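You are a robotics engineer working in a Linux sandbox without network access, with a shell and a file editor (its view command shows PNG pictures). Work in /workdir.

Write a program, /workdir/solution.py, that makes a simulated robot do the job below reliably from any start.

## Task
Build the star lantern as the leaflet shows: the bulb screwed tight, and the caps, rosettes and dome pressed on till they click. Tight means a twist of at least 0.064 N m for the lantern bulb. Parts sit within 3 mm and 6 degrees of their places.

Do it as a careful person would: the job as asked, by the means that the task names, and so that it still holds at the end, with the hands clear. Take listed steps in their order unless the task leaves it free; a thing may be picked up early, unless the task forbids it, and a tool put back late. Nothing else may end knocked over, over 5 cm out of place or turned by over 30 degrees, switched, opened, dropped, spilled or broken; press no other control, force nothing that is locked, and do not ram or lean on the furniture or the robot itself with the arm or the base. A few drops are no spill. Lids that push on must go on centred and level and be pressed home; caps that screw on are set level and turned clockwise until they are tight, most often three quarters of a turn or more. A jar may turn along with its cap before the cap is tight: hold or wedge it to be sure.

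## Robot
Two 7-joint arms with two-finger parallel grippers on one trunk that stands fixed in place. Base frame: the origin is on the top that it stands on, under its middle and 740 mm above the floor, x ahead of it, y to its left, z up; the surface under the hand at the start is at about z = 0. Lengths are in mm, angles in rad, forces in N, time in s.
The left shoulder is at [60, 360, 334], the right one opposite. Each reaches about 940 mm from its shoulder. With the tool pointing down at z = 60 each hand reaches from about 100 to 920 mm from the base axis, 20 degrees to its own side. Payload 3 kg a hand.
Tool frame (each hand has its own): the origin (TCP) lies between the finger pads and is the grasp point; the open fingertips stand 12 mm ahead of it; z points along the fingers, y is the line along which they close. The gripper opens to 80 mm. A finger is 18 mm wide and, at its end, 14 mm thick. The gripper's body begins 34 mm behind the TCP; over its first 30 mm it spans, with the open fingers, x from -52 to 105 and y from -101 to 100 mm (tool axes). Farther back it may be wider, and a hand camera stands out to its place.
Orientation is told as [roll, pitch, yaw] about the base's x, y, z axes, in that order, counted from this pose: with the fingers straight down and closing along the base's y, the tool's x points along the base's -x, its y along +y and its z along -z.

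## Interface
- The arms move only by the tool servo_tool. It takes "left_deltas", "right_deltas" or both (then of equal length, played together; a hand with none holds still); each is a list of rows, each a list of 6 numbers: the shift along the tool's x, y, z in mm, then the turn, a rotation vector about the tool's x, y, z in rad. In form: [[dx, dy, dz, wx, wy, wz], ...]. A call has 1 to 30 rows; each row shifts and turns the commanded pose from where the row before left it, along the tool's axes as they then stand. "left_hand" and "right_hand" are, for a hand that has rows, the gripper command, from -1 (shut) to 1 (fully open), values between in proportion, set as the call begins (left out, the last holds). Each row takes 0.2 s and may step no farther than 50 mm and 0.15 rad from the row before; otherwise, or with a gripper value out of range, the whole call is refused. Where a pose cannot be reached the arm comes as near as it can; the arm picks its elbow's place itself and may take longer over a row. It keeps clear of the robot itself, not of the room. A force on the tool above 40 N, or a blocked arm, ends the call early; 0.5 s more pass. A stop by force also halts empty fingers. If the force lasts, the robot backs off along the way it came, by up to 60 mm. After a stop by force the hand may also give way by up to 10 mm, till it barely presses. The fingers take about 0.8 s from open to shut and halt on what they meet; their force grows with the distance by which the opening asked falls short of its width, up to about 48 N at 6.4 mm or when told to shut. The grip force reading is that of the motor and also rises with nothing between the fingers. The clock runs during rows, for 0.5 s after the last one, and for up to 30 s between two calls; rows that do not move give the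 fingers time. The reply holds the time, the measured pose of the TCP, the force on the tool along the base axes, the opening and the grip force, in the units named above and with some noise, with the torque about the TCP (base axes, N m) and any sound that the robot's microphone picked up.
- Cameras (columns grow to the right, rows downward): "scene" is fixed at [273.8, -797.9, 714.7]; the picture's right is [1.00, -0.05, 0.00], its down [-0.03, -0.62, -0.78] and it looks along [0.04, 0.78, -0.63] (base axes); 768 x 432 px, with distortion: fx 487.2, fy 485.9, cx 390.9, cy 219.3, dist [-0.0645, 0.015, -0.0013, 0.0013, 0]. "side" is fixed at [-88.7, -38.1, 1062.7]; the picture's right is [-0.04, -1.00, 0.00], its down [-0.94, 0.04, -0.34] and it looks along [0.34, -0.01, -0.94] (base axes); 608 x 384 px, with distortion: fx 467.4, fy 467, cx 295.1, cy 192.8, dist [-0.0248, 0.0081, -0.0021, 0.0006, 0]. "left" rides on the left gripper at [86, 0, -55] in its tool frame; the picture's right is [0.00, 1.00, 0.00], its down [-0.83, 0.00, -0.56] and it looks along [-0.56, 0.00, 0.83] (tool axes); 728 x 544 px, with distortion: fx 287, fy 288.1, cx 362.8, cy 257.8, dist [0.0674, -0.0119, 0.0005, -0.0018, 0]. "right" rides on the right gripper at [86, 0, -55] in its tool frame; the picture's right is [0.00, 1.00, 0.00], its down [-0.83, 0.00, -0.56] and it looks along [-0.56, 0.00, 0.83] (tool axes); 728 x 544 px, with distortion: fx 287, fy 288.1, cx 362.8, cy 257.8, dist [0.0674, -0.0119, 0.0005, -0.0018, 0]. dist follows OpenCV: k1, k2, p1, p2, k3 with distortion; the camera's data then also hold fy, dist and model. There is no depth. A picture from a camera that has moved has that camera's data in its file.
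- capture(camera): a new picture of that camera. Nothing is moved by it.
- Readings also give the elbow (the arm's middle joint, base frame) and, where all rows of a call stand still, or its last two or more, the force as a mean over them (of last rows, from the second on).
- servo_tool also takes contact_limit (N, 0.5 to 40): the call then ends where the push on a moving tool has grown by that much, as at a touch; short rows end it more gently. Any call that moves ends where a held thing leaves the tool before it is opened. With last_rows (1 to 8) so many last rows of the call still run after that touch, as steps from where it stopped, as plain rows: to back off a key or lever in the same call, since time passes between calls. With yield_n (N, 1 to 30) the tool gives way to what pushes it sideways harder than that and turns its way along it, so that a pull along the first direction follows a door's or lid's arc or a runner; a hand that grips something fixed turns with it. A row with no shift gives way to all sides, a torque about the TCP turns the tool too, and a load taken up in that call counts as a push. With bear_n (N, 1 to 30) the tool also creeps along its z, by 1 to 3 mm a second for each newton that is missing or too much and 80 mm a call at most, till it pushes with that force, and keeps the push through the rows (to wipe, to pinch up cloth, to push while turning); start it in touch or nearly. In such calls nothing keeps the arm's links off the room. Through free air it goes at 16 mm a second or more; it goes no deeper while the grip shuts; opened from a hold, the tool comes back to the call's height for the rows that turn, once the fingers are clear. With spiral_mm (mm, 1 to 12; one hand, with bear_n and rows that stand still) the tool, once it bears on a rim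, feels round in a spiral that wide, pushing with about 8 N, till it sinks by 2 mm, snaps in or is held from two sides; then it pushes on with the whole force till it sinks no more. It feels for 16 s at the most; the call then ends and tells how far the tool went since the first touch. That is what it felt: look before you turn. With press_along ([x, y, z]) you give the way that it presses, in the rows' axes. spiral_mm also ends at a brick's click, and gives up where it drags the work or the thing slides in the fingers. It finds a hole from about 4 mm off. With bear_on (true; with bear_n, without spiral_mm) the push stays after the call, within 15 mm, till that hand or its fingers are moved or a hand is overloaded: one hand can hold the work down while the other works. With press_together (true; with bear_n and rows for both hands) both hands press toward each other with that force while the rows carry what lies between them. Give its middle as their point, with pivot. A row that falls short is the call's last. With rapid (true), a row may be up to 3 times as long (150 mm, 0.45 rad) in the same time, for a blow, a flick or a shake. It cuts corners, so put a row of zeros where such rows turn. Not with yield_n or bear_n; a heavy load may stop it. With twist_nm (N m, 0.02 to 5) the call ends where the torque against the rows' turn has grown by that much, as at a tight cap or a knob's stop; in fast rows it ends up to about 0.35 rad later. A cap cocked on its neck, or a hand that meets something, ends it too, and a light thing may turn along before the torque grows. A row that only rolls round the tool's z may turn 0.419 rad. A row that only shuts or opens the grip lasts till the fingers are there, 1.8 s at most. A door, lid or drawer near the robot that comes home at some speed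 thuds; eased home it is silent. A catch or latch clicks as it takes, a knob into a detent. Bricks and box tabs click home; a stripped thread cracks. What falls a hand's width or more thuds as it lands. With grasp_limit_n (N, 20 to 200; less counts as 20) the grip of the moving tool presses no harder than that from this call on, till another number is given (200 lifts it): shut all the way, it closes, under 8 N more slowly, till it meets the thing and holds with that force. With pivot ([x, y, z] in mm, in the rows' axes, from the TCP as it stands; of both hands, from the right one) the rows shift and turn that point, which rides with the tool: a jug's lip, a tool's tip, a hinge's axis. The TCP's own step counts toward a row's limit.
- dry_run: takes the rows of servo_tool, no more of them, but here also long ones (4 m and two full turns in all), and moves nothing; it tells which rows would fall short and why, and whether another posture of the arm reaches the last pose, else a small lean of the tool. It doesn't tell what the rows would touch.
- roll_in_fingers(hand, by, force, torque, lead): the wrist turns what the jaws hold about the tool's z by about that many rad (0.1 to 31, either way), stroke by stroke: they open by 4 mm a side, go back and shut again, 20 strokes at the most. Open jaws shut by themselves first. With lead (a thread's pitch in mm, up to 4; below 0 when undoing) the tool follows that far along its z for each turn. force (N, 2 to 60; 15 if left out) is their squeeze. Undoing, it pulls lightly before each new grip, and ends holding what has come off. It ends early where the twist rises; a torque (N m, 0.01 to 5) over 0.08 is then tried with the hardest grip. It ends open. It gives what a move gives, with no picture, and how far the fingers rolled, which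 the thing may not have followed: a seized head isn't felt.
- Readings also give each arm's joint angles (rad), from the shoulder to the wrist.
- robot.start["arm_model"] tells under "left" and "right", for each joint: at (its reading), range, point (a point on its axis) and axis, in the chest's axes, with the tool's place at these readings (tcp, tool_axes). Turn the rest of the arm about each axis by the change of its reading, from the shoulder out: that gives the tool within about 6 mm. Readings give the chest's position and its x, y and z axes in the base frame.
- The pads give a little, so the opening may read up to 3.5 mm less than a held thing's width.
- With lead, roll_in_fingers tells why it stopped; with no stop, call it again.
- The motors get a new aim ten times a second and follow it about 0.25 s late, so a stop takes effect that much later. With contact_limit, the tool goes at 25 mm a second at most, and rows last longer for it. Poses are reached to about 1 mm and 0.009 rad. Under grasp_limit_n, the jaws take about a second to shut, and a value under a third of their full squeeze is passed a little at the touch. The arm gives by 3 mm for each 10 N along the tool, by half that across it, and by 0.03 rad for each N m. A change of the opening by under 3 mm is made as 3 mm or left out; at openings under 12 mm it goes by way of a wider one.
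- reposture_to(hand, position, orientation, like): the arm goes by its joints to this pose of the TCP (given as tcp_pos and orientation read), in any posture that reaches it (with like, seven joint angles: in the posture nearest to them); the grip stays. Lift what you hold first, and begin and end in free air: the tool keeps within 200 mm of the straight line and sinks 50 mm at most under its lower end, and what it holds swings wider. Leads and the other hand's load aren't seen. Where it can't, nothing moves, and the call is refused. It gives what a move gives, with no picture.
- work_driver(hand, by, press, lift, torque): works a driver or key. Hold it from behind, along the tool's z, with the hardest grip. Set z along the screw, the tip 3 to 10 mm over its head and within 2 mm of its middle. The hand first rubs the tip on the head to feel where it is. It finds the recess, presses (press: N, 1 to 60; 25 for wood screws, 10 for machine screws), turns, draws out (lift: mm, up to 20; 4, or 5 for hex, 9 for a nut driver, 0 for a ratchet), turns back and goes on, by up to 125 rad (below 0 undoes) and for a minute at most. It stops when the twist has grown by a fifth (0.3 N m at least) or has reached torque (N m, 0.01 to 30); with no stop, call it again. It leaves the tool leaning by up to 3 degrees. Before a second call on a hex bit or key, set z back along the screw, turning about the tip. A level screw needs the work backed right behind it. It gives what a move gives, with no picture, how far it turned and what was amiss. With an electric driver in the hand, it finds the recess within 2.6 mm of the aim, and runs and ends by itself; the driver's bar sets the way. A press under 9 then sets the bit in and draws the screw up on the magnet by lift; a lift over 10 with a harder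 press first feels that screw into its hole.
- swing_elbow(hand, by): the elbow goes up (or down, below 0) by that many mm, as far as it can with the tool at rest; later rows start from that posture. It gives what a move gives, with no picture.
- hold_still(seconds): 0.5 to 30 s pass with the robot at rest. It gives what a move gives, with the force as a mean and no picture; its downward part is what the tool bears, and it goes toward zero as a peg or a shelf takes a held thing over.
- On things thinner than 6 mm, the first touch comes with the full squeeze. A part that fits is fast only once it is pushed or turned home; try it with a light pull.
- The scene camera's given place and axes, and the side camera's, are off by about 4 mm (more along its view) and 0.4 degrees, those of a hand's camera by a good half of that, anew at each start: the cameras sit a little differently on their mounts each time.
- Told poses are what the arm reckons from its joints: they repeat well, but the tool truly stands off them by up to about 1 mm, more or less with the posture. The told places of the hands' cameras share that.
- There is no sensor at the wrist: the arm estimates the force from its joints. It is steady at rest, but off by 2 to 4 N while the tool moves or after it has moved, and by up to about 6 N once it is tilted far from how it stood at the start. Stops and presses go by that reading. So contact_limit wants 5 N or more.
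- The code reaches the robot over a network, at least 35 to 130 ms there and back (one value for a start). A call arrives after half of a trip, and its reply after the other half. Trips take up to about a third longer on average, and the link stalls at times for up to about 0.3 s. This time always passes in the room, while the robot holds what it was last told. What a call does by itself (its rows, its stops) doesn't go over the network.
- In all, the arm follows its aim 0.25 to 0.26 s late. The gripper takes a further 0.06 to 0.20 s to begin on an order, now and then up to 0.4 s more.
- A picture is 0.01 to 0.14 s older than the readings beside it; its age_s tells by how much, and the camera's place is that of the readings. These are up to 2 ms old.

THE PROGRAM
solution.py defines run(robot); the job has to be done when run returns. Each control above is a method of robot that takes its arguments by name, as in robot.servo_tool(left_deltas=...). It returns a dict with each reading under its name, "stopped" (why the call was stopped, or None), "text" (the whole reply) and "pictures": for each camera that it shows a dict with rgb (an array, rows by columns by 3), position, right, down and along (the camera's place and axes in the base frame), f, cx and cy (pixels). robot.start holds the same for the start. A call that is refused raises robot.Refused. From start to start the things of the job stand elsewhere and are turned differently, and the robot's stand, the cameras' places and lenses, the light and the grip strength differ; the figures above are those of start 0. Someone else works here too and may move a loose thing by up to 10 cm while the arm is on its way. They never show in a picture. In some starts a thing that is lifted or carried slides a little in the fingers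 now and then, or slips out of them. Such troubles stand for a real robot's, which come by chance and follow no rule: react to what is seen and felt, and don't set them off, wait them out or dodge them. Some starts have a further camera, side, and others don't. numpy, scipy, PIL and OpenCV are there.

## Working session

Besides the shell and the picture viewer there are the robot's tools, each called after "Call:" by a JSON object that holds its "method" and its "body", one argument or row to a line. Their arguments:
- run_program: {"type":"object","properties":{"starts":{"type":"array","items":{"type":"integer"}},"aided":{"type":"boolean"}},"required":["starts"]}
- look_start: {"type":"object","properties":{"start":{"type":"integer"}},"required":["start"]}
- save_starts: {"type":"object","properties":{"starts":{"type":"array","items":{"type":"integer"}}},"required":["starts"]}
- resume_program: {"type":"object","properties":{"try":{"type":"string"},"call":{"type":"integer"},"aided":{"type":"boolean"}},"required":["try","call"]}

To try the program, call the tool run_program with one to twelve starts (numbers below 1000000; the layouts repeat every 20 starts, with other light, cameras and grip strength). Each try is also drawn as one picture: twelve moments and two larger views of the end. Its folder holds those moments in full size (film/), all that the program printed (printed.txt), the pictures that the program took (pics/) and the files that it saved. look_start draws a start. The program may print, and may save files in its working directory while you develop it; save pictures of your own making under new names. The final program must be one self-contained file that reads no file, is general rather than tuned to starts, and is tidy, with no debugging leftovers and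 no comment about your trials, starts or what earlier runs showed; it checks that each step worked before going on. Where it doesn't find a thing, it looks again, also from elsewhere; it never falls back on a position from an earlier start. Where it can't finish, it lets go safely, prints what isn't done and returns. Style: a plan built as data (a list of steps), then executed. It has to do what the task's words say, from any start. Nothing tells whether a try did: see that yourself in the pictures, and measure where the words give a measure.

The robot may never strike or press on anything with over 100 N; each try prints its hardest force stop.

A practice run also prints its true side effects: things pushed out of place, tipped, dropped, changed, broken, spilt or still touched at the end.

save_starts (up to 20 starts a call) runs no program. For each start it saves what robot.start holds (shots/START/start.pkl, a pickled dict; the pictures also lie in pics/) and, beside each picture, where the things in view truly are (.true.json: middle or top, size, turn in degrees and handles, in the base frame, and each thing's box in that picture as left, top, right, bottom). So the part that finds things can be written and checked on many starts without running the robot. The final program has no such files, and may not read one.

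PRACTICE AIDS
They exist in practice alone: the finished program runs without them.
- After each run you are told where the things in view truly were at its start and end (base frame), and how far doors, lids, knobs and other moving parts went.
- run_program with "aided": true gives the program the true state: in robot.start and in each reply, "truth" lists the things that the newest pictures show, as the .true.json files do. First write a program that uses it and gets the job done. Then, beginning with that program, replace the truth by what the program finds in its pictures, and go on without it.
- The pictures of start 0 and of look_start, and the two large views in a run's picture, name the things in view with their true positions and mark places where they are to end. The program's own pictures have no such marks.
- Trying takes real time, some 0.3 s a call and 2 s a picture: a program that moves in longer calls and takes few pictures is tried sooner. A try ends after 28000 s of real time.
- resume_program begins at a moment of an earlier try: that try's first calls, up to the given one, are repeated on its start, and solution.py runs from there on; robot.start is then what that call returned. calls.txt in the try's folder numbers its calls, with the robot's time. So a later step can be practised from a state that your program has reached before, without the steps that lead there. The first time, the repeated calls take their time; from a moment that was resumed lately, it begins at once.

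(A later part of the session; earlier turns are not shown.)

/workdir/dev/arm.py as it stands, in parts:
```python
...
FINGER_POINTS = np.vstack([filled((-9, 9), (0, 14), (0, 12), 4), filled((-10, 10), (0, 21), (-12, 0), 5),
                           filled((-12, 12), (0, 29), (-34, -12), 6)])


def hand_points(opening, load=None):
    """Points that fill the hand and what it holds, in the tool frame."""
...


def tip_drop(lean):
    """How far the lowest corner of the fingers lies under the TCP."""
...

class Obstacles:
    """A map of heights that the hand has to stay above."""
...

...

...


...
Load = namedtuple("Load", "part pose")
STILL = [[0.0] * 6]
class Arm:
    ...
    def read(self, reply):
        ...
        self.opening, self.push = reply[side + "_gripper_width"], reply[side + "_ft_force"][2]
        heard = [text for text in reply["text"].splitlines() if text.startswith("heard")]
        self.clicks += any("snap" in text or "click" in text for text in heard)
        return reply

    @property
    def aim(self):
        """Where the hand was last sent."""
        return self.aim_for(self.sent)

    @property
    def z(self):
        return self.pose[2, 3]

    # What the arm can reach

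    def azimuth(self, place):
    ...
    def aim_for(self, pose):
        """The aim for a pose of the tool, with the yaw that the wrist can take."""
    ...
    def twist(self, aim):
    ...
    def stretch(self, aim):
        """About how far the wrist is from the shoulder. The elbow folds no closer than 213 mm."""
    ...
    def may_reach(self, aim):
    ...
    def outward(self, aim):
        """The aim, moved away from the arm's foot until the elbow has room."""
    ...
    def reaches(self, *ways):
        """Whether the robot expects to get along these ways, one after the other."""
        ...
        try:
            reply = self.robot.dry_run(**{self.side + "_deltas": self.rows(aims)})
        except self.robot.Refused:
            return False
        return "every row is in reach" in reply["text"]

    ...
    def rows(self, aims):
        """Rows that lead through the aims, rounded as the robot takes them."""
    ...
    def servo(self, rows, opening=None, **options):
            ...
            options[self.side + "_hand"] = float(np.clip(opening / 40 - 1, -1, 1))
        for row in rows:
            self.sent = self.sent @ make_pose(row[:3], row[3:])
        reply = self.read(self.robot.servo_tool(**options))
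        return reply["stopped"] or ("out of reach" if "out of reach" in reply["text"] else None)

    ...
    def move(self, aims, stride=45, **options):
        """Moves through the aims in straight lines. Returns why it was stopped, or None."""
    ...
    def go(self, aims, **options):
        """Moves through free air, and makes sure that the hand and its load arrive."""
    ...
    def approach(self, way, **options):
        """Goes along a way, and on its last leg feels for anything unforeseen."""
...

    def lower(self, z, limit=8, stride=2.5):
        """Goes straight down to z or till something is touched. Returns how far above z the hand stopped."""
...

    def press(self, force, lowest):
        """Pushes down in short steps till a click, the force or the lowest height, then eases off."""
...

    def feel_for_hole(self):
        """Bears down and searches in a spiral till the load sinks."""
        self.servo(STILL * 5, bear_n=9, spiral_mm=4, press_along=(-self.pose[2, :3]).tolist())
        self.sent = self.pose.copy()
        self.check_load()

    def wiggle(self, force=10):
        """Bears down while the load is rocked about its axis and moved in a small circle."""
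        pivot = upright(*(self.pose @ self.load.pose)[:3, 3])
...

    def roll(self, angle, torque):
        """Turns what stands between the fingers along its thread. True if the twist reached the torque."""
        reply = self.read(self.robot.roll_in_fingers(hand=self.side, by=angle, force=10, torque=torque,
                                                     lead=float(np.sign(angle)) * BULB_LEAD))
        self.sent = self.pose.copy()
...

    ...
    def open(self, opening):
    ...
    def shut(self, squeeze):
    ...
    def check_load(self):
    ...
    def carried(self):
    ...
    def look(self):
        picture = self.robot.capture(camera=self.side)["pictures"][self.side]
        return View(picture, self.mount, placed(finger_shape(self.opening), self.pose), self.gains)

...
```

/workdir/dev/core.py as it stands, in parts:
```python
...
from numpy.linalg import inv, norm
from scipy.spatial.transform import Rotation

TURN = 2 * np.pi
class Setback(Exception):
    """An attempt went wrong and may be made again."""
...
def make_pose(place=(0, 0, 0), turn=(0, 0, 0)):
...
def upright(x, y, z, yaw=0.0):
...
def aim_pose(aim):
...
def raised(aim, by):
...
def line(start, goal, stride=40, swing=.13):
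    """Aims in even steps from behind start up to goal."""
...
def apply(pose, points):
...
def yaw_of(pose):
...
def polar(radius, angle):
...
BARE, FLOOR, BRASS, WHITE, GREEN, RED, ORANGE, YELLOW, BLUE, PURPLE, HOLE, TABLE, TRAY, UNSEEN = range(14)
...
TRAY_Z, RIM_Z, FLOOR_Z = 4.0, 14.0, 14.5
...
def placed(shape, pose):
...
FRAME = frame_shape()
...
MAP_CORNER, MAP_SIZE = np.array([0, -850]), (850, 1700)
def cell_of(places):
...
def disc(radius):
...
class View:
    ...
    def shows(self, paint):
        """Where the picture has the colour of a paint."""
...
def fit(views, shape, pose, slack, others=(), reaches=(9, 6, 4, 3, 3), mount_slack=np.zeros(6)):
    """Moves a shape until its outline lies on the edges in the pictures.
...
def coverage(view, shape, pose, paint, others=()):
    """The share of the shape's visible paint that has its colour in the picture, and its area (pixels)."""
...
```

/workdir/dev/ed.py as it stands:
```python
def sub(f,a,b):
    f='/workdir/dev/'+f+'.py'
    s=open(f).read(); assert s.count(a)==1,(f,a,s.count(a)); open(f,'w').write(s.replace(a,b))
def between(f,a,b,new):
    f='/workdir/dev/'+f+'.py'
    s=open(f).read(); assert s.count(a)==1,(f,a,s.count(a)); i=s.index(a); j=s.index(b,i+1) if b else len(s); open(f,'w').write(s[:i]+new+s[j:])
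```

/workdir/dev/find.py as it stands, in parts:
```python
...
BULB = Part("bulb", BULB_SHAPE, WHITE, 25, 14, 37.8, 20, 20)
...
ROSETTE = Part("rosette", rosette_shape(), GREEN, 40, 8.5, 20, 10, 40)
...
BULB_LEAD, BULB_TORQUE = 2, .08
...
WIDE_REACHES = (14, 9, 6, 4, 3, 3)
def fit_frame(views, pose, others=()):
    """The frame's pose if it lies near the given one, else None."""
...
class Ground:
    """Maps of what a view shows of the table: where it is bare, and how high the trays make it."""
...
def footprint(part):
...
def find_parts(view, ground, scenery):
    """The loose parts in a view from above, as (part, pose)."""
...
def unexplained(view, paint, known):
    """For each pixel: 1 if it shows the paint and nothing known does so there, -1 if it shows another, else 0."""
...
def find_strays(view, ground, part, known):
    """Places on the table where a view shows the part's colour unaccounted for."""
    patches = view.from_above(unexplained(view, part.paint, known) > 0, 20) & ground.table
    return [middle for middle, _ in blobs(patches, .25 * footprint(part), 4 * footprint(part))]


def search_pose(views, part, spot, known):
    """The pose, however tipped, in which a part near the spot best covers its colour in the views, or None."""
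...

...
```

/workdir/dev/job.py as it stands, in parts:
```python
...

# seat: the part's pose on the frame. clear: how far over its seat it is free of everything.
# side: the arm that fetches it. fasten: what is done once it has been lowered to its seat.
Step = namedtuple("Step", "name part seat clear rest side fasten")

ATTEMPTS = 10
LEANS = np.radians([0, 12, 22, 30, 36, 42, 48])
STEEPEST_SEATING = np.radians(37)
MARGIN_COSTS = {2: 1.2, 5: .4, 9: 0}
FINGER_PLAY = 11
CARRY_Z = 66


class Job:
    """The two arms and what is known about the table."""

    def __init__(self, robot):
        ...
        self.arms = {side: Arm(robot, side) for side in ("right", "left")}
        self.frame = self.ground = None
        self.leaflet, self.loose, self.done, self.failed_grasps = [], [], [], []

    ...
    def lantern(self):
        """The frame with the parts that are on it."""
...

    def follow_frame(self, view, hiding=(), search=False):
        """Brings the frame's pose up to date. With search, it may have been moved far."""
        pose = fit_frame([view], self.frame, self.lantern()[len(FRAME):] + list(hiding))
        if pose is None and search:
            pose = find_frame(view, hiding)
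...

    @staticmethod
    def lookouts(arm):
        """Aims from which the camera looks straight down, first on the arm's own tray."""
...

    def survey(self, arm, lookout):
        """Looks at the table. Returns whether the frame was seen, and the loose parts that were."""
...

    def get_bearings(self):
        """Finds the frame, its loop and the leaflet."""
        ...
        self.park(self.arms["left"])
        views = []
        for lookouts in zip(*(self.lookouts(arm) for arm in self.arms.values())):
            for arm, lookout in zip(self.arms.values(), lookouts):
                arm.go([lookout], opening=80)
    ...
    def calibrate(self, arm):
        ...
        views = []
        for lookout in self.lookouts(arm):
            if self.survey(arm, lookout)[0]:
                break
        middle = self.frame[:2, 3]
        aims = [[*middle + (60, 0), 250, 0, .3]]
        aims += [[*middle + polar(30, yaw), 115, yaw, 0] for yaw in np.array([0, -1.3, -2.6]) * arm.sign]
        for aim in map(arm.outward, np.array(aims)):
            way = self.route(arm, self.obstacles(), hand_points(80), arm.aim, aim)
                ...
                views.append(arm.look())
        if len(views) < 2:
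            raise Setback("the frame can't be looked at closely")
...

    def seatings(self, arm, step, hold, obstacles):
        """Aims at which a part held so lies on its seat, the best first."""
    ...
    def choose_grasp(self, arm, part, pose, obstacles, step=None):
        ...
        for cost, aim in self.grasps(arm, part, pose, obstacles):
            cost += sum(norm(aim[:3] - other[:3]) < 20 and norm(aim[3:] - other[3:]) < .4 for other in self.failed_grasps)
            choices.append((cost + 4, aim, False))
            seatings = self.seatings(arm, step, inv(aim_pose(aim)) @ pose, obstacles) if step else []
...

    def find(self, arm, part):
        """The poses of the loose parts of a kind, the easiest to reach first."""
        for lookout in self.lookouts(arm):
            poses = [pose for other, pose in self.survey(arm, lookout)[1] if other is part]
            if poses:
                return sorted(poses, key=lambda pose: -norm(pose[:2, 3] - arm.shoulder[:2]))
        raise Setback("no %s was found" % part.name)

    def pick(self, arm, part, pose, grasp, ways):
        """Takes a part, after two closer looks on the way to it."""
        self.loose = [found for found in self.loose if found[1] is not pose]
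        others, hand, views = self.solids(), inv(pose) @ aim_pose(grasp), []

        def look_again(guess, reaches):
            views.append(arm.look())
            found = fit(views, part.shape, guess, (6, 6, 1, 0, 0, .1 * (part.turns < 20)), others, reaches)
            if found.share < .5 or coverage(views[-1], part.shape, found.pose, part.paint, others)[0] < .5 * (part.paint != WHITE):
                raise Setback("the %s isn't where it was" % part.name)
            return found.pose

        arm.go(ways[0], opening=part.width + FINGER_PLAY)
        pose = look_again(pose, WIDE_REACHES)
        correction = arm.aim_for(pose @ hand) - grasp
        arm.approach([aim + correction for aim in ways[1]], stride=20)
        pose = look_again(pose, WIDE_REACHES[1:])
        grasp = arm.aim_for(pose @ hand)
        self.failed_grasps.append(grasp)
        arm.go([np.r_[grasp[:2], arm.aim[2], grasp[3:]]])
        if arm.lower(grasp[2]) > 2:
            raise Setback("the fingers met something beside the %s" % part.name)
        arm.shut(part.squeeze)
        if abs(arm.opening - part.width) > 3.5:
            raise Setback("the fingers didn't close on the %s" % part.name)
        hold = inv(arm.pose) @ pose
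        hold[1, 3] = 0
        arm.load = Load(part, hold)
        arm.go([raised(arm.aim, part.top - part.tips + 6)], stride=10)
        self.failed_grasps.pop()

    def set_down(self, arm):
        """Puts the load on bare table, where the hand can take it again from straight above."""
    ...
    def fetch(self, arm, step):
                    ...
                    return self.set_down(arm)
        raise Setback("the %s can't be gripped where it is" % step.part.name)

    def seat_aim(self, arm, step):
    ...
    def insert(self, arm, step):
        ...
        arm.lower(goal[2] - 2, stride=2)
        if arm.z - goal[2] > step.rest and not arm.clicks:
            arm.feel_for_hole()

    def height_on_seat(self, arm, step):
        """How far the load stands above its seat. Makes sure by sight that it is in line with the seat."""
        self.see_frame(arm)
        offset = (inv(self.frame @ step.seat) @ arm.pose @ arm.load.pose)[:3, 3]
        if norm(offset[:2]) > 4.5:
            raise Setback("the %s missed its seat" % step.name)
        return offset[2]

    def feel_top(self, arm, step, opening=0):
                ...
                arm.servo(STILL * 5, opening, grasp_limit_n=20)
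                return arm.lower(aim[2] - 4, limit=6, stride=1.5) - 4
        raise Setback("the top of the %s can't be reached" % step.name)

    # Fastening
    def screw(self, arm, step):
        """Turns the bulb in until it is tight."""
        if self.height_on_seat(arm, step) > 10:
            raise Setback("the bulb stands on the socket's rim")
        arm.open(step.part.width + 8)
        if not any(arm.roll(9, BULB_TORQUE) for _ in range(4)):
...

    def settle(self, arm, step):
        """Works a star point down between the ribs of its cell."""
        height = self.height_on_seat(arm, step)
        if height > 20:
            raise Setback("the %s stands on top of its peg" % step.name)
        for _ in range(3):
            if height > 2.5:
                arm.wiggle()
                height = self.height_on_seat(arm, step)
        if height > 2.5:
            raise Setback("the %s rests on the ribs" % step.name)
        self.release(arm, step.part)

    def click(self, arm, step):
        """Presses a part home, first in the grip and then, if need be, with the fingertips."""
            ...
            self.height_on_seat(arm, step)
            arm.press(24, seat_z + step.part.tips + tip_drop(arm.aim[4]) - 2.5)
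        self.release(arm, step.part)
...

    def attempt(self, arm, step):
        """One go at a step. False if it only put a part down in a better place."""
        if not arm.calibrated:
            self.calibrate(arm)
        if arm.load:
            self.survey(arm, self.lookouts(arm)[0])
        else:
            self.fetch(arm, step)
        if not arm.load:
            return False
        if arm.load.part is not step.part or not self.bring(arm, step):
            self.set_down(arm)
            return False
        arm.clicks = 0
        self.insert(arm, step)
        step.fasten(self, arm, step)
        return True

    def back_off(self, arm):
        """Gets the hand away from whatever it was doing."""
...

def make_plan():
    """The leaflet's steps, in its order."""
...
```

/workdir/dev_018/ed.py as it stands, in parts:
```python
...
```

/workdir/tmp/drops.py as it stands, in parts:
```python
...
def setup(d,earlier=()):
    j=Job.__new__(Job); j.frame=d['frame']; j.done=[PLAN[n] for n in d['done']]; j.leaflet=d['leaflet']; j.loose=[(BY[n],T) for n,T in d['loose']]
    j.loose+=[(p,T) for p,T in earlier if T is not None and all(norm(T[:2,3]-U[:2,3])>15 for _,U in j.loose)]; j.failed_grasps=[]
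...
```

View /workdir/tmp/v.png

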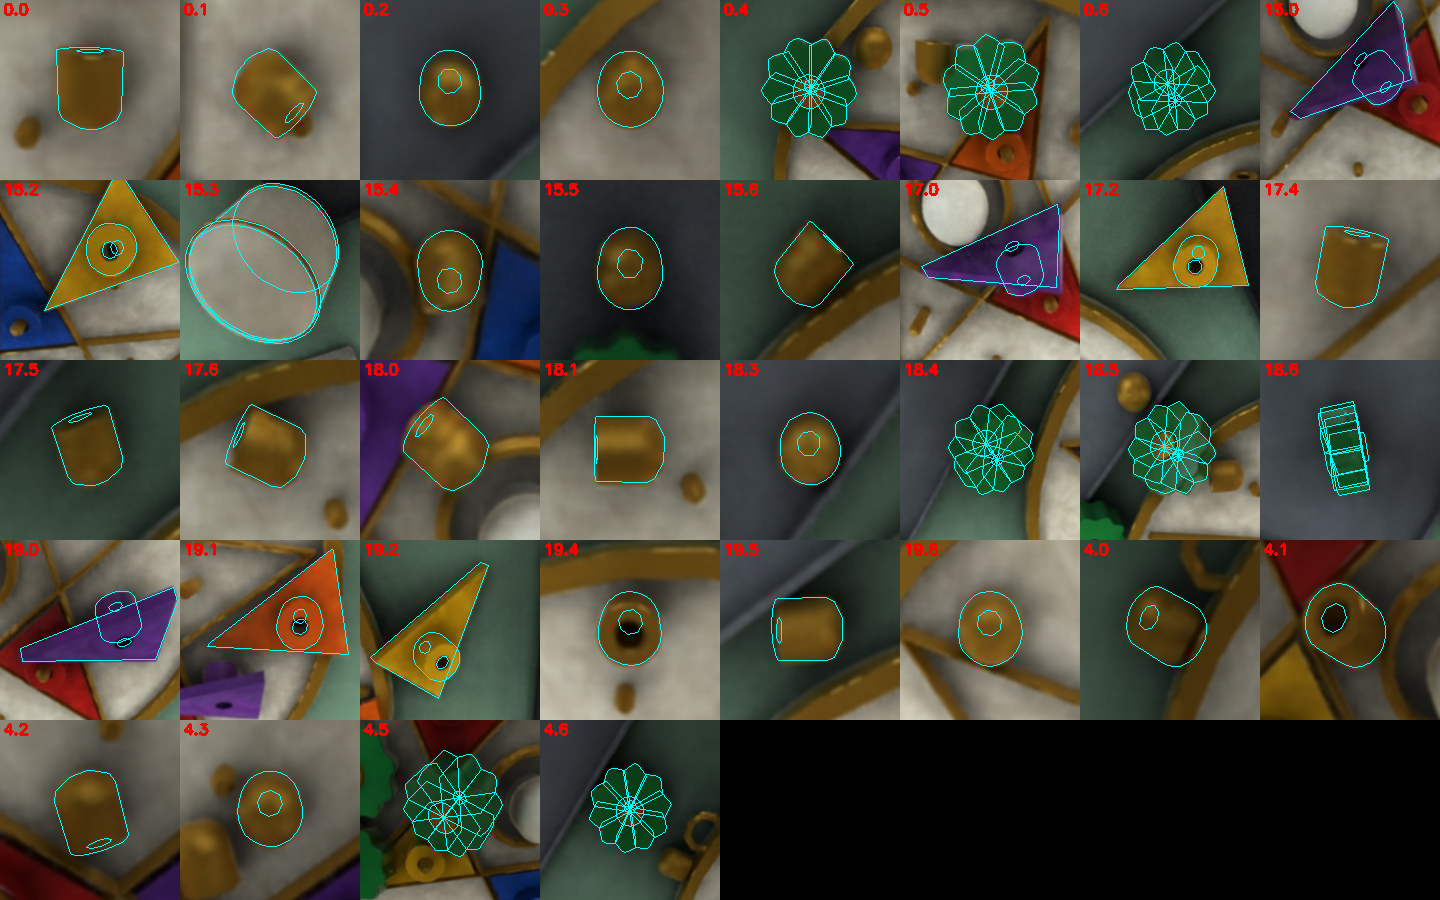

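```bash
cd /workdir && sed -i "s/j.leaflet=d\['leaflet'\]/j.leaflet=[(p,UNSEEN) for p,_ in d['leaflet']]/" tmp/drops.py && python3 - <<'E'
exec(open('/workdir/dev/ed.py').read())
between('find','def search_pose(',None,'''def silhouette_cover(views, shape, known):
    """A function that tells for a pose of the shape how much unexplained paint it covers, and its area (pixels)."""
    gains = [{paint: unexplained(view, paint, known) for paint in {paint for _, paint in shape}} for view in views]
    corners, ends = np.vstack([points for points, _ in shape]), np.cumsum([len(points) for points, _ in shape])
    solids = [(slice(end - len(points), end), paint) for end, (points, paint) in zip(ends, shape)]
    cameras = [inv(view.pose) for view in views]

    def cover(pose):
        gained = area = 0
        for view, camera, gain in zip(views, cameras, gains):
            seen = camera @ pose
            pixels = view.pixels(apply(seen, corners)).clip(1, np.subtract(view.valid.shape[::-1], 2))
            left, top, width, height = cv2.boundingRect(pixels.astype(np.float32))
            canvas, pixels = np.zeros((height, width), np.uint8), ((pixels - (left, top)) * 16).astype(np.int32)
            for points, paint in solids[::1 if seen[:3, 2] @ seen[:3, 3] < 0 else -1]:
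                cv2.fillConvexPoly(canvas, cv2.convexHull(pixels[points]), paint, 8, 4)
            gained += sum(gain[paint][top:top + height, left:left + width][canvas == paint].sum() for paint in gain)
            area += cv2.countNonZero(canvas)
        return gained, area

    return cover


def search_pose(views, part, spot, known):
    """The pose, however tipped, of a part that lies near the spot. None if the views don't show one."""
    foot, rng = upright(0, 0, -part.top / 2), np.random.default_rng(0)
    cover = silhouette_cover(views, placed(part.shape, foot), known)

    def climb(pose, shift, tries):
        best = cover(pose)[0], pose
        for step in rng.normal(size=(tries, 6)) * rng.uniform(size=(tries, 1)) * shift:
            moved = best[1] @ make_pose(step[:3], step[3:] * 2 / part.width)
            best = max(best, (cover(moved)[0], moved), key=lambda tried: tried[0])
        return best

    poses = [upright(*spot, 20)]
    for shifts in ((8, 5, 3, 2), (2.5, 2, 1.5, 1.5, 1, 1, .7)):
        poses = poses[:1] + [make_pose(poses[0][:3, 3], turn) for turn in Rotation.random(128, rng).as_rotvec()]
        for shift in shifts:
            ranked = sorted((climb(pose, shift, 3000 // len(poses)) for pose in poses), key=lambda tried: -tried[0])
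            poses = [pose for _, pose in ranked[:len(ranked) // 2]]
            poses += [poses[0] @ make_pose((0, 0, -share * part.top), (np.pi, 0, 0)) for share in (0, .65)]
    gained, area = cover(poses[0])
    SHARE[:] = [gained / area]
    return poses[0] @ foot if gained > .25 * area else None
SHARE=[0]
''')
E
timeout 570 python3 tmp/t11.py | grep -v "cap.*tilt \([0-9]\|8[5-9]\|9[0-6]\)/\(0\|9.\)$"
```

```text
0.4 ros n1 off8 s0.79 9s e[-0.1 0.1 -0.1] tilt 3/3
0.5 ros n1 off12 s0.75 9s e[-0.8 0.8 -0.9] tilt 4/11
0.6 ros n1 off1 s0.95 9s e[ 0.1 0.4 -0.8] tilt 155/153
0.7 dom n4 off28 s0.08 11s
15.0 pur n1 off5 s0.71 6s e[-0.1 -0.2 -4.8] tilt 109/116
15.2 yel n1 off9 s0.79 7s e[-0.8 -0.3 -1.9] tilt 8/11
15.3 dom n3 off38 s0.83 11s e[-16.3 -31.7 8.4] tilt 15/None
15.4 cap n1 off2 s0.74 4s e[-0.2 0.1 -0.9] tilt 34/115
15.6 cap n1 off3 s0.89 4s e[0.1 0.4 0.1] tilt 81/90
17.0 pur n1 off2 s0.72 6s e[ 0.8 -0.6 -1.8] tilt 113/119
17.2 yel n1 off17 s0.96 6s e[ 1.2 -0.1 0.3] tilt 14/13
17.3 dom n2 off351 s0.00 5s
17.4 cap n1 off2 s0.84 4s e[-0.2 0.4 -0.4] tilt 83/90
17.6 cap n1 off1 s0.88 4s e[-0.2 0.2 -1.8] tilt 81/92
18.0 cap n1 off3 s0.54 4s e[-1.5 -0.2 -1.7] tilt 64/53
18.1 cap n1 off1 s0.86 4s e[-0.5 0.3 -0.2] tilt 84/90
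18.4 ros n1 off2 s0.94 9s e[-1. 1. -0.1] tilt 152/152
18.5 ros n1 off4 s0.42 9s e[-1.2 0.2 -2.5] tilt 41/41
18.6 ros n1 off1 s0.57 8s e[-0.7 -0.4 -1.7] tilt 92/90
19.0 pur n1 off7 s0.90 6s e[-0.5 -0.4 -2.4] tilt 137/140
19.1 ora n1 off14 s0.91 7s e[-0.7 0.2 0.2] tilt 8/6
19.2 yel n1 off12 s0.91 7s e[-0.4 0. 0.2] tilt 31/31
19.4 cap n1 off4 s0.77 5s e[0.5 0.8 3.2] tilt 5/180
19.5 cap n1 off8 s0.87 5s e[-0.2 0.2 -0.5] tilt 83/90
4.0 cap n1 off3 s0.84 5s e[-0.9 3.8 0.3] tilt 56/90
4.1 cap n1 off1 s0.66 5s e[-0.1 0.5 -0.7] tilt 140/138
4.5 ros n2 off21 s0.62 10s e[-0. 0.2 -2.2] tilt 35/34
4.6 ros n2 off2 s0.86 9s e[-0.6 0. 0.7] tilt 2/0
4.7 dom n3 off91 s0.27 8s e[ 107.4 91.8 -101.9] tilt 32/None
```

```bash
cd /workdir && python3 - <<'E'
exec(open('/workdir/dev/ed.py').read())
sub('find','''def silhouette_cover(views, shape, known):
    """A function that tells for a pose of the shape how much unexplained paint it covers, and its area (pixels)."""
    gains = [{paint: unexplained(view, paint, known) for paint in {paint for _, paint in shape}} for view in views]
''','''def silhouette_cover(views, shape, main_paint, known):
    """A function that tells for a pose of the shape how much unexplained paint it covers, and its area (pixels)."""
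    gains = [{paint: unexplained(view, main_paint, known) + 3 * view.shows(HOLE) if paint == HOLE
              else unexplained(view, paint, known) for paint in {paint for _, paint in shape}} for view in views]
''')
sub('find','placed(part.shape, foot), known)','placed(part.shape, foot), part.paint, known)')
E
timeout 570 python3 tmp/t11.py | grep -v "cap.*tilt \([0-9]\|8[5-9]\|9[0-6]\)/\(0\|9.\)$" | grep "cap\|yel\|ora\|pur"
```

```text
0.2 cap n1 off3 s0.82 5s e[-0.3 -0.7 -6.3] tilt 178/0
15.0 pur n1 off5 s0.71 6s e[-0.1 0.3 -2.7] tilt 109/116
15.2 yel n1 off9 s0.82 7s e[-0.9 -0.2 -1.9] tilt 9/11
15.4 cap n1 off2 s0.71 4s e[-0.4 -0. -1. ] tilt 114/115
15.6 cap n1 off3 s0.82 4s e[-0.8 1.2 4.5] tilt 133/90
17.0 pur n1 off2 s0.76 6s e[ 1. -0.5 -2.8] tilt 113/119
17.2 yel n1 off17 s0.98 7s e[ 1.1 -0.1 1.3] tilt 14/13
18.0 cap n1 off3 s0.55 4s e[-1.4 -0.5 -2.4] tilt 69/53
18.1 cap n1 off1 s0.89 4s e[-0.5 0.4 -0.5] tilt 84/90
19.0 pur n1 off7 s0.93 6s e[-0.5 -0.4 -2.1] tilt 137/140
19.1 ora n1 off14 s0.96 6s e[-0.8 0.3 -0.5] tilt 8/6
19.2 yel n1 off12 s0.95 6s e[-0.4 -0.1 0.3] tilt 31/31
19.4 cap n1 off4 s0.99 4s e[ 0.7 0.9 -0.7] tilt 176/180
4.0 cap n1 off3 s0.86 4s e[-0.3 1.7 1.1] tilt 120/90
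4.1 cap n1 off1 s0.87 4s e[ 0. 0.3 -0.8] tilt 144/138
```

```bash
cd /workdir && python3 - <<'E'
exec(open('/workdir/dev/ed.py').read())
sub('find','''    gains = [{paint: unexplained(view, main_paint, known) + 3 * view.shows(HOLE) if paint == HOLE
              else unexplained(view, paint, known) for paint in {paint for _, paint in shape}} for view in views]
''','''    gains = [{paint: unexplained(view, paint, known) for _, paint in shape if paint != HOLE} for view in views]
    for view, gain in zip(views, gains):
        enclosed = cv2.morphologyEx((gain[main_paint] > 0).astype(np.uint8), cv2.MORPH_CLOSE, disc(10)) > 0
        gain[HOLE] = np.where(view.shows(HOLE) & enclosed, 3, gain[main_paint])
''')
sub('find','for _, paint in shape if paint != HOLE} for view','for paint in {paint for _, paint in shape}} for view')
E
timeout 570 python3 tmp/t11.py | grep -v "cap.*tilt \([0-9]\|8[5-9]\|9[0-6]\)/\(0\|9.\)$" | grep "cap\|yel\|ora\|pur"
```

```text
15.0 pur n1 off5 s0.71 7s e[-0. -0.3 -3.9] tilt 110/116
15.2 yel n1 off9 s0.83 7s e[-1.1 -0.3 -1.4] tilt 10/11
15.4 cap n1 off2 s0.70 4s e[-0.5 0.1 1.1] tilt 111/115
15.6 cap n1 off3 s0.82 4s e[-0.7 1. 3.8] tilt 129/90
17.0 pur n1 off2 s0.73 6s e[ 0.9 -0.5 -1.1] tilt 114/119
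17.2 yel n1 off17 s1.00 7s e[ 1.2 -0.1 0.6] tilt 14/13
18.0 cap n1 off3 s0.55 4s e[-1.4 -0.5 -2.4] tilt 69/53
18.1 cap n1 off1 s0.89 4s e[-0.5 0.4 -0.5] tilt 84/90
19.0 pur n1 off7 s0.92 6s e[-0.7 -0.4 -1.7] tilt 137/140
19.1 ora n1 off14 s0.96 7s e[-0.6 0.2 -0.7] tilt 8/6
19.2 yel n1 off12 s0.96 6s e[-0.3 -0.2 0.6] tilt 30/31
19.4 cap n1 off4 s0.99 4s e[ 0.7 1.1 -0.9] tilt 175/180
4.0 cap n1 off3 s0.91 4s e[-0.2 1.4 0.1] tilt 104/90
4.1 cap n1 off1 s0.87 4s e[ 0.1 0.3 -0.7] tilt 144/138
```

```bash
cd /workdir
python3 - <<'E'
exec(open('/workdir/dev/ed.py').read())
sub('core','from scipy.spatial.transform import Rotation','from scipy.spatial import ConvexHull\nfrom scipy.spatial.transform import Rotation')
sub('find','.25 * footprint(part), 4 * footprint(part)','.15 * footprint(part), 4 * footprint(part)')
sub('find','''    SHARE[:] = [gained / area]
    return poses[0] @ foot if gained > .25 * area else None
SHARE=[0]
''','''    return poses[0] @ foot if gained > .3 * area else None
''')
sub('arm','''class Obstacles:''','''def skin(shape):
    """Points strewn closely over the solids of a shape."""
    faces = np.vstack([points[ConvexHull(points).simplices] for points, paint in shape if paint != HOLE])
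    points = np.linspace(faces, np.roll(faces, 1, 1), 40).reshape(-1, 3)
    return points[np.unique((points / 1.5).round(), axis=0, return_index=True)[1]]


def judge_pinch(points):
    """How the jaws would meet points given in the tool frame: middle, width and cost. None if they wouldn't hold."""
    x, y, z = points.T
    between, near = points[(np.abs(x) < 8) & (np.abs(z) < 10.5)], y[(np.abs(x) < 12) & (z < 14)]
    if len(between) < 20 or z.min() < -30:
        return None
    sides = between[:, 1].min(), between[:, 1].max()
    width = sides[1] - sides[0]
    first, second = (between[np.abs(between[:, 1] - side) < 2].mean(0)[::2] for side in sides)
    taper, skew = np.ptp(near) - width, norm(first - second) / (width + 1)
    if taper > 2.5 or skew > .35 or not 6 < width < 70:
        return None
    return np.mean(sides), width, taper + 3 * skew + norm(first + second) / 40


def righting_lean(hold):
    """The lean at which a part held so stands most upright on the table, and the tilt that it then keeps."""
    axis = hold[:3, 2]
    lean = np.clip(np.arctan2(axis[0], -axis[2]), PINCH_LEANS[0], PINCH_LEANS[-1])
    return lean, np.arccos(np.clip(axis @ (np.sin(lean), 0, -np.cos(lean)), -1, 1))


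class Obstacles:''')
sub('arm','''def hand_points(opening''','''LEANS = np.radians([0, 12, 22, 30, 36, 42, 48, 53])
PINCH_LEANS = np.radians([-24, -12, 0, 15, 30, 44])
FINGER_PLAY, PINCH_PLAY = 11, 9


def hand_points(opening''')
sub('arm','''(-34, -12), 6)])


LEANS''','''(-34, -12), 6)])
LEANS''')
sub('arm','''        heard = [text for text in reply["text"].splitlines() if text.startswith("heard")]
        self.clicks += any("snap" in text or "click" in text for text in heard)
        return reply
''','''        return reply

    def call(self, control, **arguments):
        """Uses one of the robot's controls and listens for a click."""
        try:
            reply = getattr(self.robot, control)(**arguments)
        except self.robot.Refused as refusal:
            raise Setback("the robot refused: %s" % refusal)
        heard = [text for text in reply["text"].splitlines() if text.startswith("heard")]
        self.clicks += any("snap" in text or "click" in text for text in heard)
        return reply
''')
sub('arm','''            reply = self.robot.dry_run(**{self.side + "_deltas": self.rows(aims)})
        except self.robot.Refused:
            return False
        return "every row is in reach" in reply["text"]''','''            return "every row is in reach" in self.call("dry_run", **{self.side + "_deltas": self.rows(aims)})["text"]
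        except Setback:
            return False''')
sub('arm','''        for row in rows:
            self.sent = self.sent @ make_pose(row[:3], row[3:])
        reply = self.read(self.robot.servo_tool(**options))
''','''        reply = self.read(self.call("servo_tool", **options))
        for row in rows:
            self.sent = self.sent @ make_pose(row[:3], row[3:])
''')
sub('arm','''self.read(self.robot.roll_in_fingers(hand=self.side, by=angle, force=10, torque=torque,
                                                     lead=float(np.sign(angle)) * BULB_LEAD))''','''self.read(self.call("roll_in_fingers", hand=self.side, by=angle, force=10, torque=torque, lead=BULB_LEAD))''')
sub('arm','self.robot.capture(camera=self.side)','self.call("capture", camera=self.side)')
between('arm','    def lower(self','    def press(','''    def creep(self, goal, limit=8, stride=2.5):
        """Goes slowly to the goal or till something is touched. Returns how far from it the hand stopped."""
        for _ in range(2):
            touched = self.move([goal], stride, contact_limit=limit)
            if touched:
                self.sent[2, 3] = self.z
            if touched or norm(self.pose[:3, 3] - goal[:3]) < 6:
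                break
        self.check_load()
        return norm(self.pose[:3, 3] - goal[:3])

    def lower(self, z, limit=8, stride=2.5):
        """Goes straight down to z or till something is touched."""
        self.creep(raised(self.aim, z - self.aim[2]), limit, stride)

''')
between('arm','    def feel_for_hole(','    def wiggle(','''    def feel_for_hole(self):
        """Bears down and searches in a spiral. True if the load sank or is held from its sides."""
        outcome = self.servo(STILL * 5, bear_n=9, spiral_mm=4, press_along=(-self.pose[2, :3]).tolist())
        self.sent = self.pose.copy()
        self.check_load()
        return "it sank" in str(outcome)

''')

between('job','# seat: the part','class Job:','''# seat: the part's pose on the frame. clear: how far over its seat it is free of everything.
# rest: how far over its seat it may come to rest once it is on its peg or in its socket.
# side: the arm that fetches it. fasten: what is done once it has been lowered to its seat.
Step = namedtuple("Step", "name part seat clear rest side fasten")

ATTEMPTS = 14
CARRY_Z = 62
STEEPEST_SEATING = np.radians(37)
MARGIN_COSTS = {2: 1.2, 5: .4, 9: 0}


''')
sub('job','''self.frame = self.ground = None
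''','''self.frame = self.ground = self.astray = None
''')
between('job','    def follow_frame(','        if pose is None and search','''    def follow_frame(self, view, hiding=(), search=False):
        """Brings the frame's pose up to date. With search, it may have been moved far."""
        pose = fit_frame([view], self.frame, self.lantern()[len(FRAME):] + list(hiding))
''')
between('job','    def survey(','    def get_bearings(','''    def look_round(self, arm, lookout):
        """Looks at the table. Returns the view and whether the frame was seen."""
        self.travel(arm, lookout, opening=None if arm.load else 80)
        view = arm.look()
        frame_seen = self.follow_frame(view, arm.carried(), search=True)
        self.ground = Ground(view, self.scenery() + arm.carried())
        return view, frame_seen

    def survey(self, arm, lookout):
        """Looks at the table and returns the loose parts that it shows."""
        found = find_parts(self.look_round(arm, lookout)[0], self.ground, self.scenery() + arm.carried())
        self.loose = found + [(part, pose) for part, pose in self.loose if not self.ground.seen[cell_of(pose[:2, 3])]
                              and all(norm(pose[:2, 3] - other[:2, 3]) > 20 for _, other in found)]
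        return found

    def look_from(self, arm, aims):
        """Views from those of the aims that the hand can get to."""
        views = []
        for aim in map(arm.outward, np.array(aims)):
            way = self.route(arm, self.obstacles(), hand_points(80), arm.aim, aim)
            if way and arm.reaches(way):
                arm.go(way, opening=80)
                views.append(arm.look())
        return views

''')
between('job','        views = []\n        for lookout in self.lookouts(arm):\n            if self.survey','        if len(views) < 2:','''        for lookout in self.lookouts(arm):
            if self.look_round(arm, lookout)[1]:
                break
        middle = self.frame[:2, 3]
        views = self.look_from(arm, [[*middle + (60, 0), 250, 0, .3]] + [
            [*middle + polar(30, yaw), 115, yaw, 0] for yaw in np.array([0, -1.3, -2.6]) * arm.sign])
''')
between('job','    @staticmethod\n    def grasps(','    def seatings(','''    def awkwardness(self, arm, aim):
        """The cost of a grasp for a twisted wrist, a cramped elbow and earlier failures of its like."""
        failures = sum(norm(aim[:3] - other[:3]) < 20 and norm(aim[3:] - other[3:]) < .4 for other in self.failed_grasps)
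        return .25 * abs(arm.twist(aim)) + max(0, 225 - arm.stretch(raised(aim, 25))) / 20 + failures

    def grasps(self, arm, part, pose, obstacles):
        """Aims at which the hand can grip a standing part, as (cost, aim). A steep hand may stay a little short."""
        points, choices = hand_points(part.width + FINGER_PLAY), []
        stances = [(lean, 0) for lean in LEANS] + [(lean, 6) for lean in LEANS[-3:]]
        for lean, short in stances[:1] if part is BULB else stances:
            for yaw in yaw_of(pose) + np.arange(0, TURN - .01, TURN / (10 if part is ROSETTE else 20)):
                place = pose[:3, 3] + (*polar(short, yaw), part.tips + tip_drop(lean))
                aim = arm.aim_for(aim_pose([*place, yaw, lean]))
                if arm.may_reach(aim) and (lean == 0 or abs(arm.twist(aim)) < 1.25):
                    margin = obstacles.margin(points, [aim])
                    if margin:
                        choices.append((3 * lean + short / 12 + MARGIN_COSTS[margin] + self.awkwardness(arm, aim), aim))
        return choices

    def pinches(self, arm, part, pose, obstacles):
        """Ways to pinch a part however it lies, as (cost, hover, aim, width), the best for righting it first."""
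        points, choices = apply(pose, skin(part.shape)), []
        offsets = [(x, 0, z) for x in (0, -5, 5) for z in (-1, 3, 6, 8.5)]
        anchors = apply(pose, np.outer((.2, .5, .75), (0, 0, part.top)))
        for yaw in np.arctan2(pose[1, 2], pose[0, 2]) + np.arange(24) * TURN / 24:
            for lean in PINCH_LEANS:
                axes = aim_pose([0, 0, 0, yaw, lean])
                turned, tilt = points @ axes[:3, :3], righting_lean(axes.T @ pose)[1]
                for place in (anchor @ axes[:3, :3] - offset for anchor in anchors for offset in offsets):
                    pinch = judge_pinch(turned - place)
                    if pinch:
                        middle, width, cost = pinch
                        aim = arm.aim_for(axes @ make_pose(place + (0, middle, 0)))
                        hover = arm.aim_for(axes @ make_pose((place[0], place[1] + middle, turned[:, 2].min() - 17)))
                        cost += 3 * max(tilt, .15) + .5 * abs(lean) + self.awkwardness(arm, aim)
                        choices.append((cost, hover, aim, width))
        clear = []
        for cost, hover, aim, width in choices:
            margin = arm.may_reach(aim) and obstacles.margin(hand_points(width + PINCH_PLAY), [aim])
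            if margin:
                clear.append((cost + MARGIN_COSTS[margin] / 2, hover, aim, width))
        return sorted(clear, key=lambda choice: choice[0])

''')
sub('job','''            cost += sum(norm(aim[:3] - other[:3]) < 20 and norm(aim[3:] - other[3:]) < .4 for other in self.failed_grasps)
''','')
between('job','    def find(self, arm, part)','    @staticmethod\n    def release(','''    def find(self, arm, part):
        """The poses of the loose parts of a kind, the easiest to reach first."""
        for lookout in self.lookouts(arm):
            poses = [pose for other, pose in self.survey(arm, lookout) if other is part]
            if poses:
                return sorted(poses, key=lambda pose: -norm(pose[:2, 3] - arm.shoulder[:2]))
        self.astray = part
        raise Setback("no %s was found" % part.name)

    def forget(self, part, pose):
        """Takes a part off the map. It counts as astray until it is fastened or put down."""
        self.loose, self.astray = [found for found in self.loose if found[1] is not pose], part

    def grip(self, arm, part, pose, grasp):
        """Moves in on a part from close by, shuts the fingers on it and lifts it."""
        self.failed_grasps.append(grasp)
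        if arm.creep(grasp) > 3:
            raise Setback("the fingers met something beside the %s" % part.name)
        arm.shut(part.squeeze)
        if abs(arm.opening - part.width) > 3.5:
            raise Setback("the fingers didn't close on the %s" % part.name)
        arm.load = Load(part, inv(arm.pose) @ pose)
        arm.go([raised(arm.aim, part.top - part.tips + 6)], stride=10)
        self.failed_grasps.pop()

    def pick(self, arm, part, pose, grasp, ways):
        """Takes a standing part, after two closer looks on the way to it."""
        self.forget(part, pose)
        others, hand, views = self.solids(), inv(pose) @ aim_pose(grasp), []

        def look_again(guess, reaches):
            views.append(arm.look())
            found = fit(views, part.shape, guess, (6, 6, 1, 0, 0, .1 * (part.turns < 20)), others, reaches)
            coloured = part.paint == WHITE or coverage(views[-1], part.shape, found.pose, part.paint, others)[0] > .5
            if found.share < .5 or not coloured:
                raise Setback("the %s isn't where it was" % part.name)
            return found.pose

        arm.go(ways[0], opening=part.width + FINGER_PLAY)
        pose = look_again(pose, WIDE_REACHES)
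        correction = arm.aim_for(pose @ hand) - grasp
        arm.approach([aim + correction for aim in ways[1]], stride=20)
        pose = look_again(pose, WIDE_REACHES[1:])
        grasp = arm.aim_for(pose @ hand)
        arm.go([np.r_[grasp[:2], arm.aim[2], grasp[3:]]])
        self.grip(arm, part, pose, grasp)
        arm.load.pose[1, 3] = 0

    def set_down(self, arm):
        """Puts the load on bare table as upright as it goes, where the hand can take it again from above."""
        part, hold = arm.load
        obstacles, points = self.obstacles(), hand_points(part.width + FINGER_PLAY, arm.load)
        lean = righting_lean(hold)[0]
        height = -apply(aim_pose([0, 0, 0, 0, lean]), points)[:, 2].min()
        room = cv2.distanceTransform(self.ground.bare.astype(np.uint8), cv2.DIST_L2, 5)
        spots = (np.argwhere(room[::10, ::10] > 30) * 10)[:, ::-1] + MAP_CORNER
        spots = spots[np.abs(norm(spots - arm.shoulder[:2], axis=1) - 440) < 130]
        for spot in sorted(spots, key=lambda spot: norm(spot - arm.aim[:2]) - 8 * min(room[cell_of(spot)], 60))[:200]:
            aim = np.r_[spot, height, arm.azimuth(spot), lean]
            if obstacles.margin(points, [raised(aim, 2), np.r_[spot, height + 20, aim[3], 0]]) >= 9:
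                way = self.route(arm, obstacles, points, arm.aim, raised(aim, 20))
                if way and arm.reaches(way, [aim]):
                    arm.approach(way)
                    arm.lower(height - 4, limit=6, stride=2)
                    self.release(arm, part)
                    self.astray = None
                    return
        raise Setback("there is no room to put the %s down" % part.name)

    def rescue(self, arm, part, pose):
        """Takes a part from however it lies and puts it on bare table, turned toward upright."""
        self.forget(part, pose)
        obstacles = self.obstacles()
        for _, hover, aim, width in self.pinches(arm, part, pose, obstacles)[:150]:
            points = hand_points(width + PINCH_PLAY)
            way = obstacles.margin(points, line(hover, aim, 5)) and self.route(arm, obstacles, points, arm.aim, hover)
            if way and arm.reaches(way, [aim]):
                arm.approach(way, opening=width + PINCH_PLAY)
                self.grip(arm, part._replace(width=width, squeeze=25), pose, aim)
                self.set_down(arm)
                self.astray = part
                return
        raise Setback("the %s can't be gripped where it is" % part.name)

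    def find_stray(self, arm, part):
        """The pose of a part that got away, looked for first near the hand. None if it isn't seen."""
        near = arm.aim[:2]
        ahead = arm.azimuth(near)
        for lookout in [arm.outward(np.r_[near + polar(50, ahead), 170, ahead, .6])] + self.lookouts(arm):
            spots = find_strays(self.look_round(arm, lookout)[0], self.ground, part, self.solids())
            for spot in sorted(spots, key=lambda spot: norm(spot - near))[:2]:
                views = self.look_from(arm, [[*spot, 75 + 1.3 * part.top, arm.azimuth(spot) + turn, 0]
                                             for turn in (-1.5, 1.5, 0)])
                if len(views) > 1:
                    self.follow_frame(views[-1])
                    pose = search_pose(views, part, spot, self.solids())
                    if pose is not None:
                        return pose
        return None

    def retrieve(self, arm):
        """Deals with the part that is astray. True if it had to be moved."""
        part = self.astray
        pose = None if part is BULB else self.find_stray(arm, part)
        if pose is None or pose[2, 2] > np.cos(.16) and pose[2, 3] < TRAY_Z + 5:
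            self.astray = None
            return False
        self.rescue(arm, part, pose)
        return True

''')
sub('job','''        raise Setback("the %s can't be gripped where it is" % step.part.name)
''','''        if step.part is BULB:
            raise Setback("the bulb can't be gripped where it is")
        return self.rescue(arm, step.part, poses[0])
''')
sub('job','''        if arm.z - goal[2] > step.rest and not arm.clicks:
            arm.feel_for_hole()

    def height_on_seat(self, arm, step):
        """How far the load stands above its seat. Makes sure by sight that it is in line with the seat."""
        self.see_frame(arm)
        offset = (inv(self.frame @ step.seat) @ arm.pose @ arm.load.pose)[:3, 3]
        if norm(offset[:2]) > 4.5:
            raise Setback("the %s missed its seat" % step.name)
        return offset[2]
''','''        sunk = arm.clicks or arm.z - goal[2] < step.rest or arm.feel_for_hole()
        if not arm.clicks:
            self.see_frame(arm)
            if not sunk or norm(self.off_seat(arm, step)[:2]) > 4.5:
                raise Setback("the %s missed its seat" % step.name)

    def off_seat(self, arm, step):
        """Where the load is, counted from its seat, if it hasn't slid in the fingers."""
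        return (inv(self.frame @ step.seat) @ arm.pose @ arm.load.pose)[:3, 3]
''')
sub('job','''                return arm.lower(aim[2] - 4, limit=6, stride=1.5) - 4
''','''                arm.lower(aim[2] - 4, limit=6, stride=1.5)
                return arm.z - aim[2]
''')
sub('job','''        if self.height_on_seat(arm, step) > 10:
            raise Setback("the bulb stands on the socket's rim")
''','')
between('job','    def settle(','    def click(','''    def settle(self, arm, step):
        """Works a star point down between the ribs of its cell. In doubt, feels how high it lies."""
        for _ in range(2):
            if self.off_seat(arm, step)[2] > 2.5:
                arm.wiggle()
        doubtful = self.off_seat(arm, step)[2] > 2.5
        self.release(arm, step.part)
        if doubtful:
            if self.feel_top(arm, step, opening=12) > 2.5:
                raise Setback("the %s rests on the ribs" % step.name)
            arm.go([raised(arm.aim, 20)])

''')
sub('job','''            self.height_on_seat(arm, step)
            arm.press(24''','''            arm.press(24''')
between('job','    def attempt(','def make_plan','''    def attempt(self, arm, step):
        """One go at a step. False if it only put a part down in a better place."""
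        if not arm.calibrated:
            self.calibrate(arm)
        if arm.load:
            self.survey(arm, self.lookouts(arm)[0])
        elif not (self.astray and self.retrieve(arm)):
            self.fetch(arm, step)
            fresh = True
        if not arm.load:
            return False
        arm.clicks = 0
        self.insert(arm, step)
        step.fasten(self, arm, step)
        return True

XXX

''')
E
grep -n "XXX" dev/job.py
```

```text
475:XXX
```

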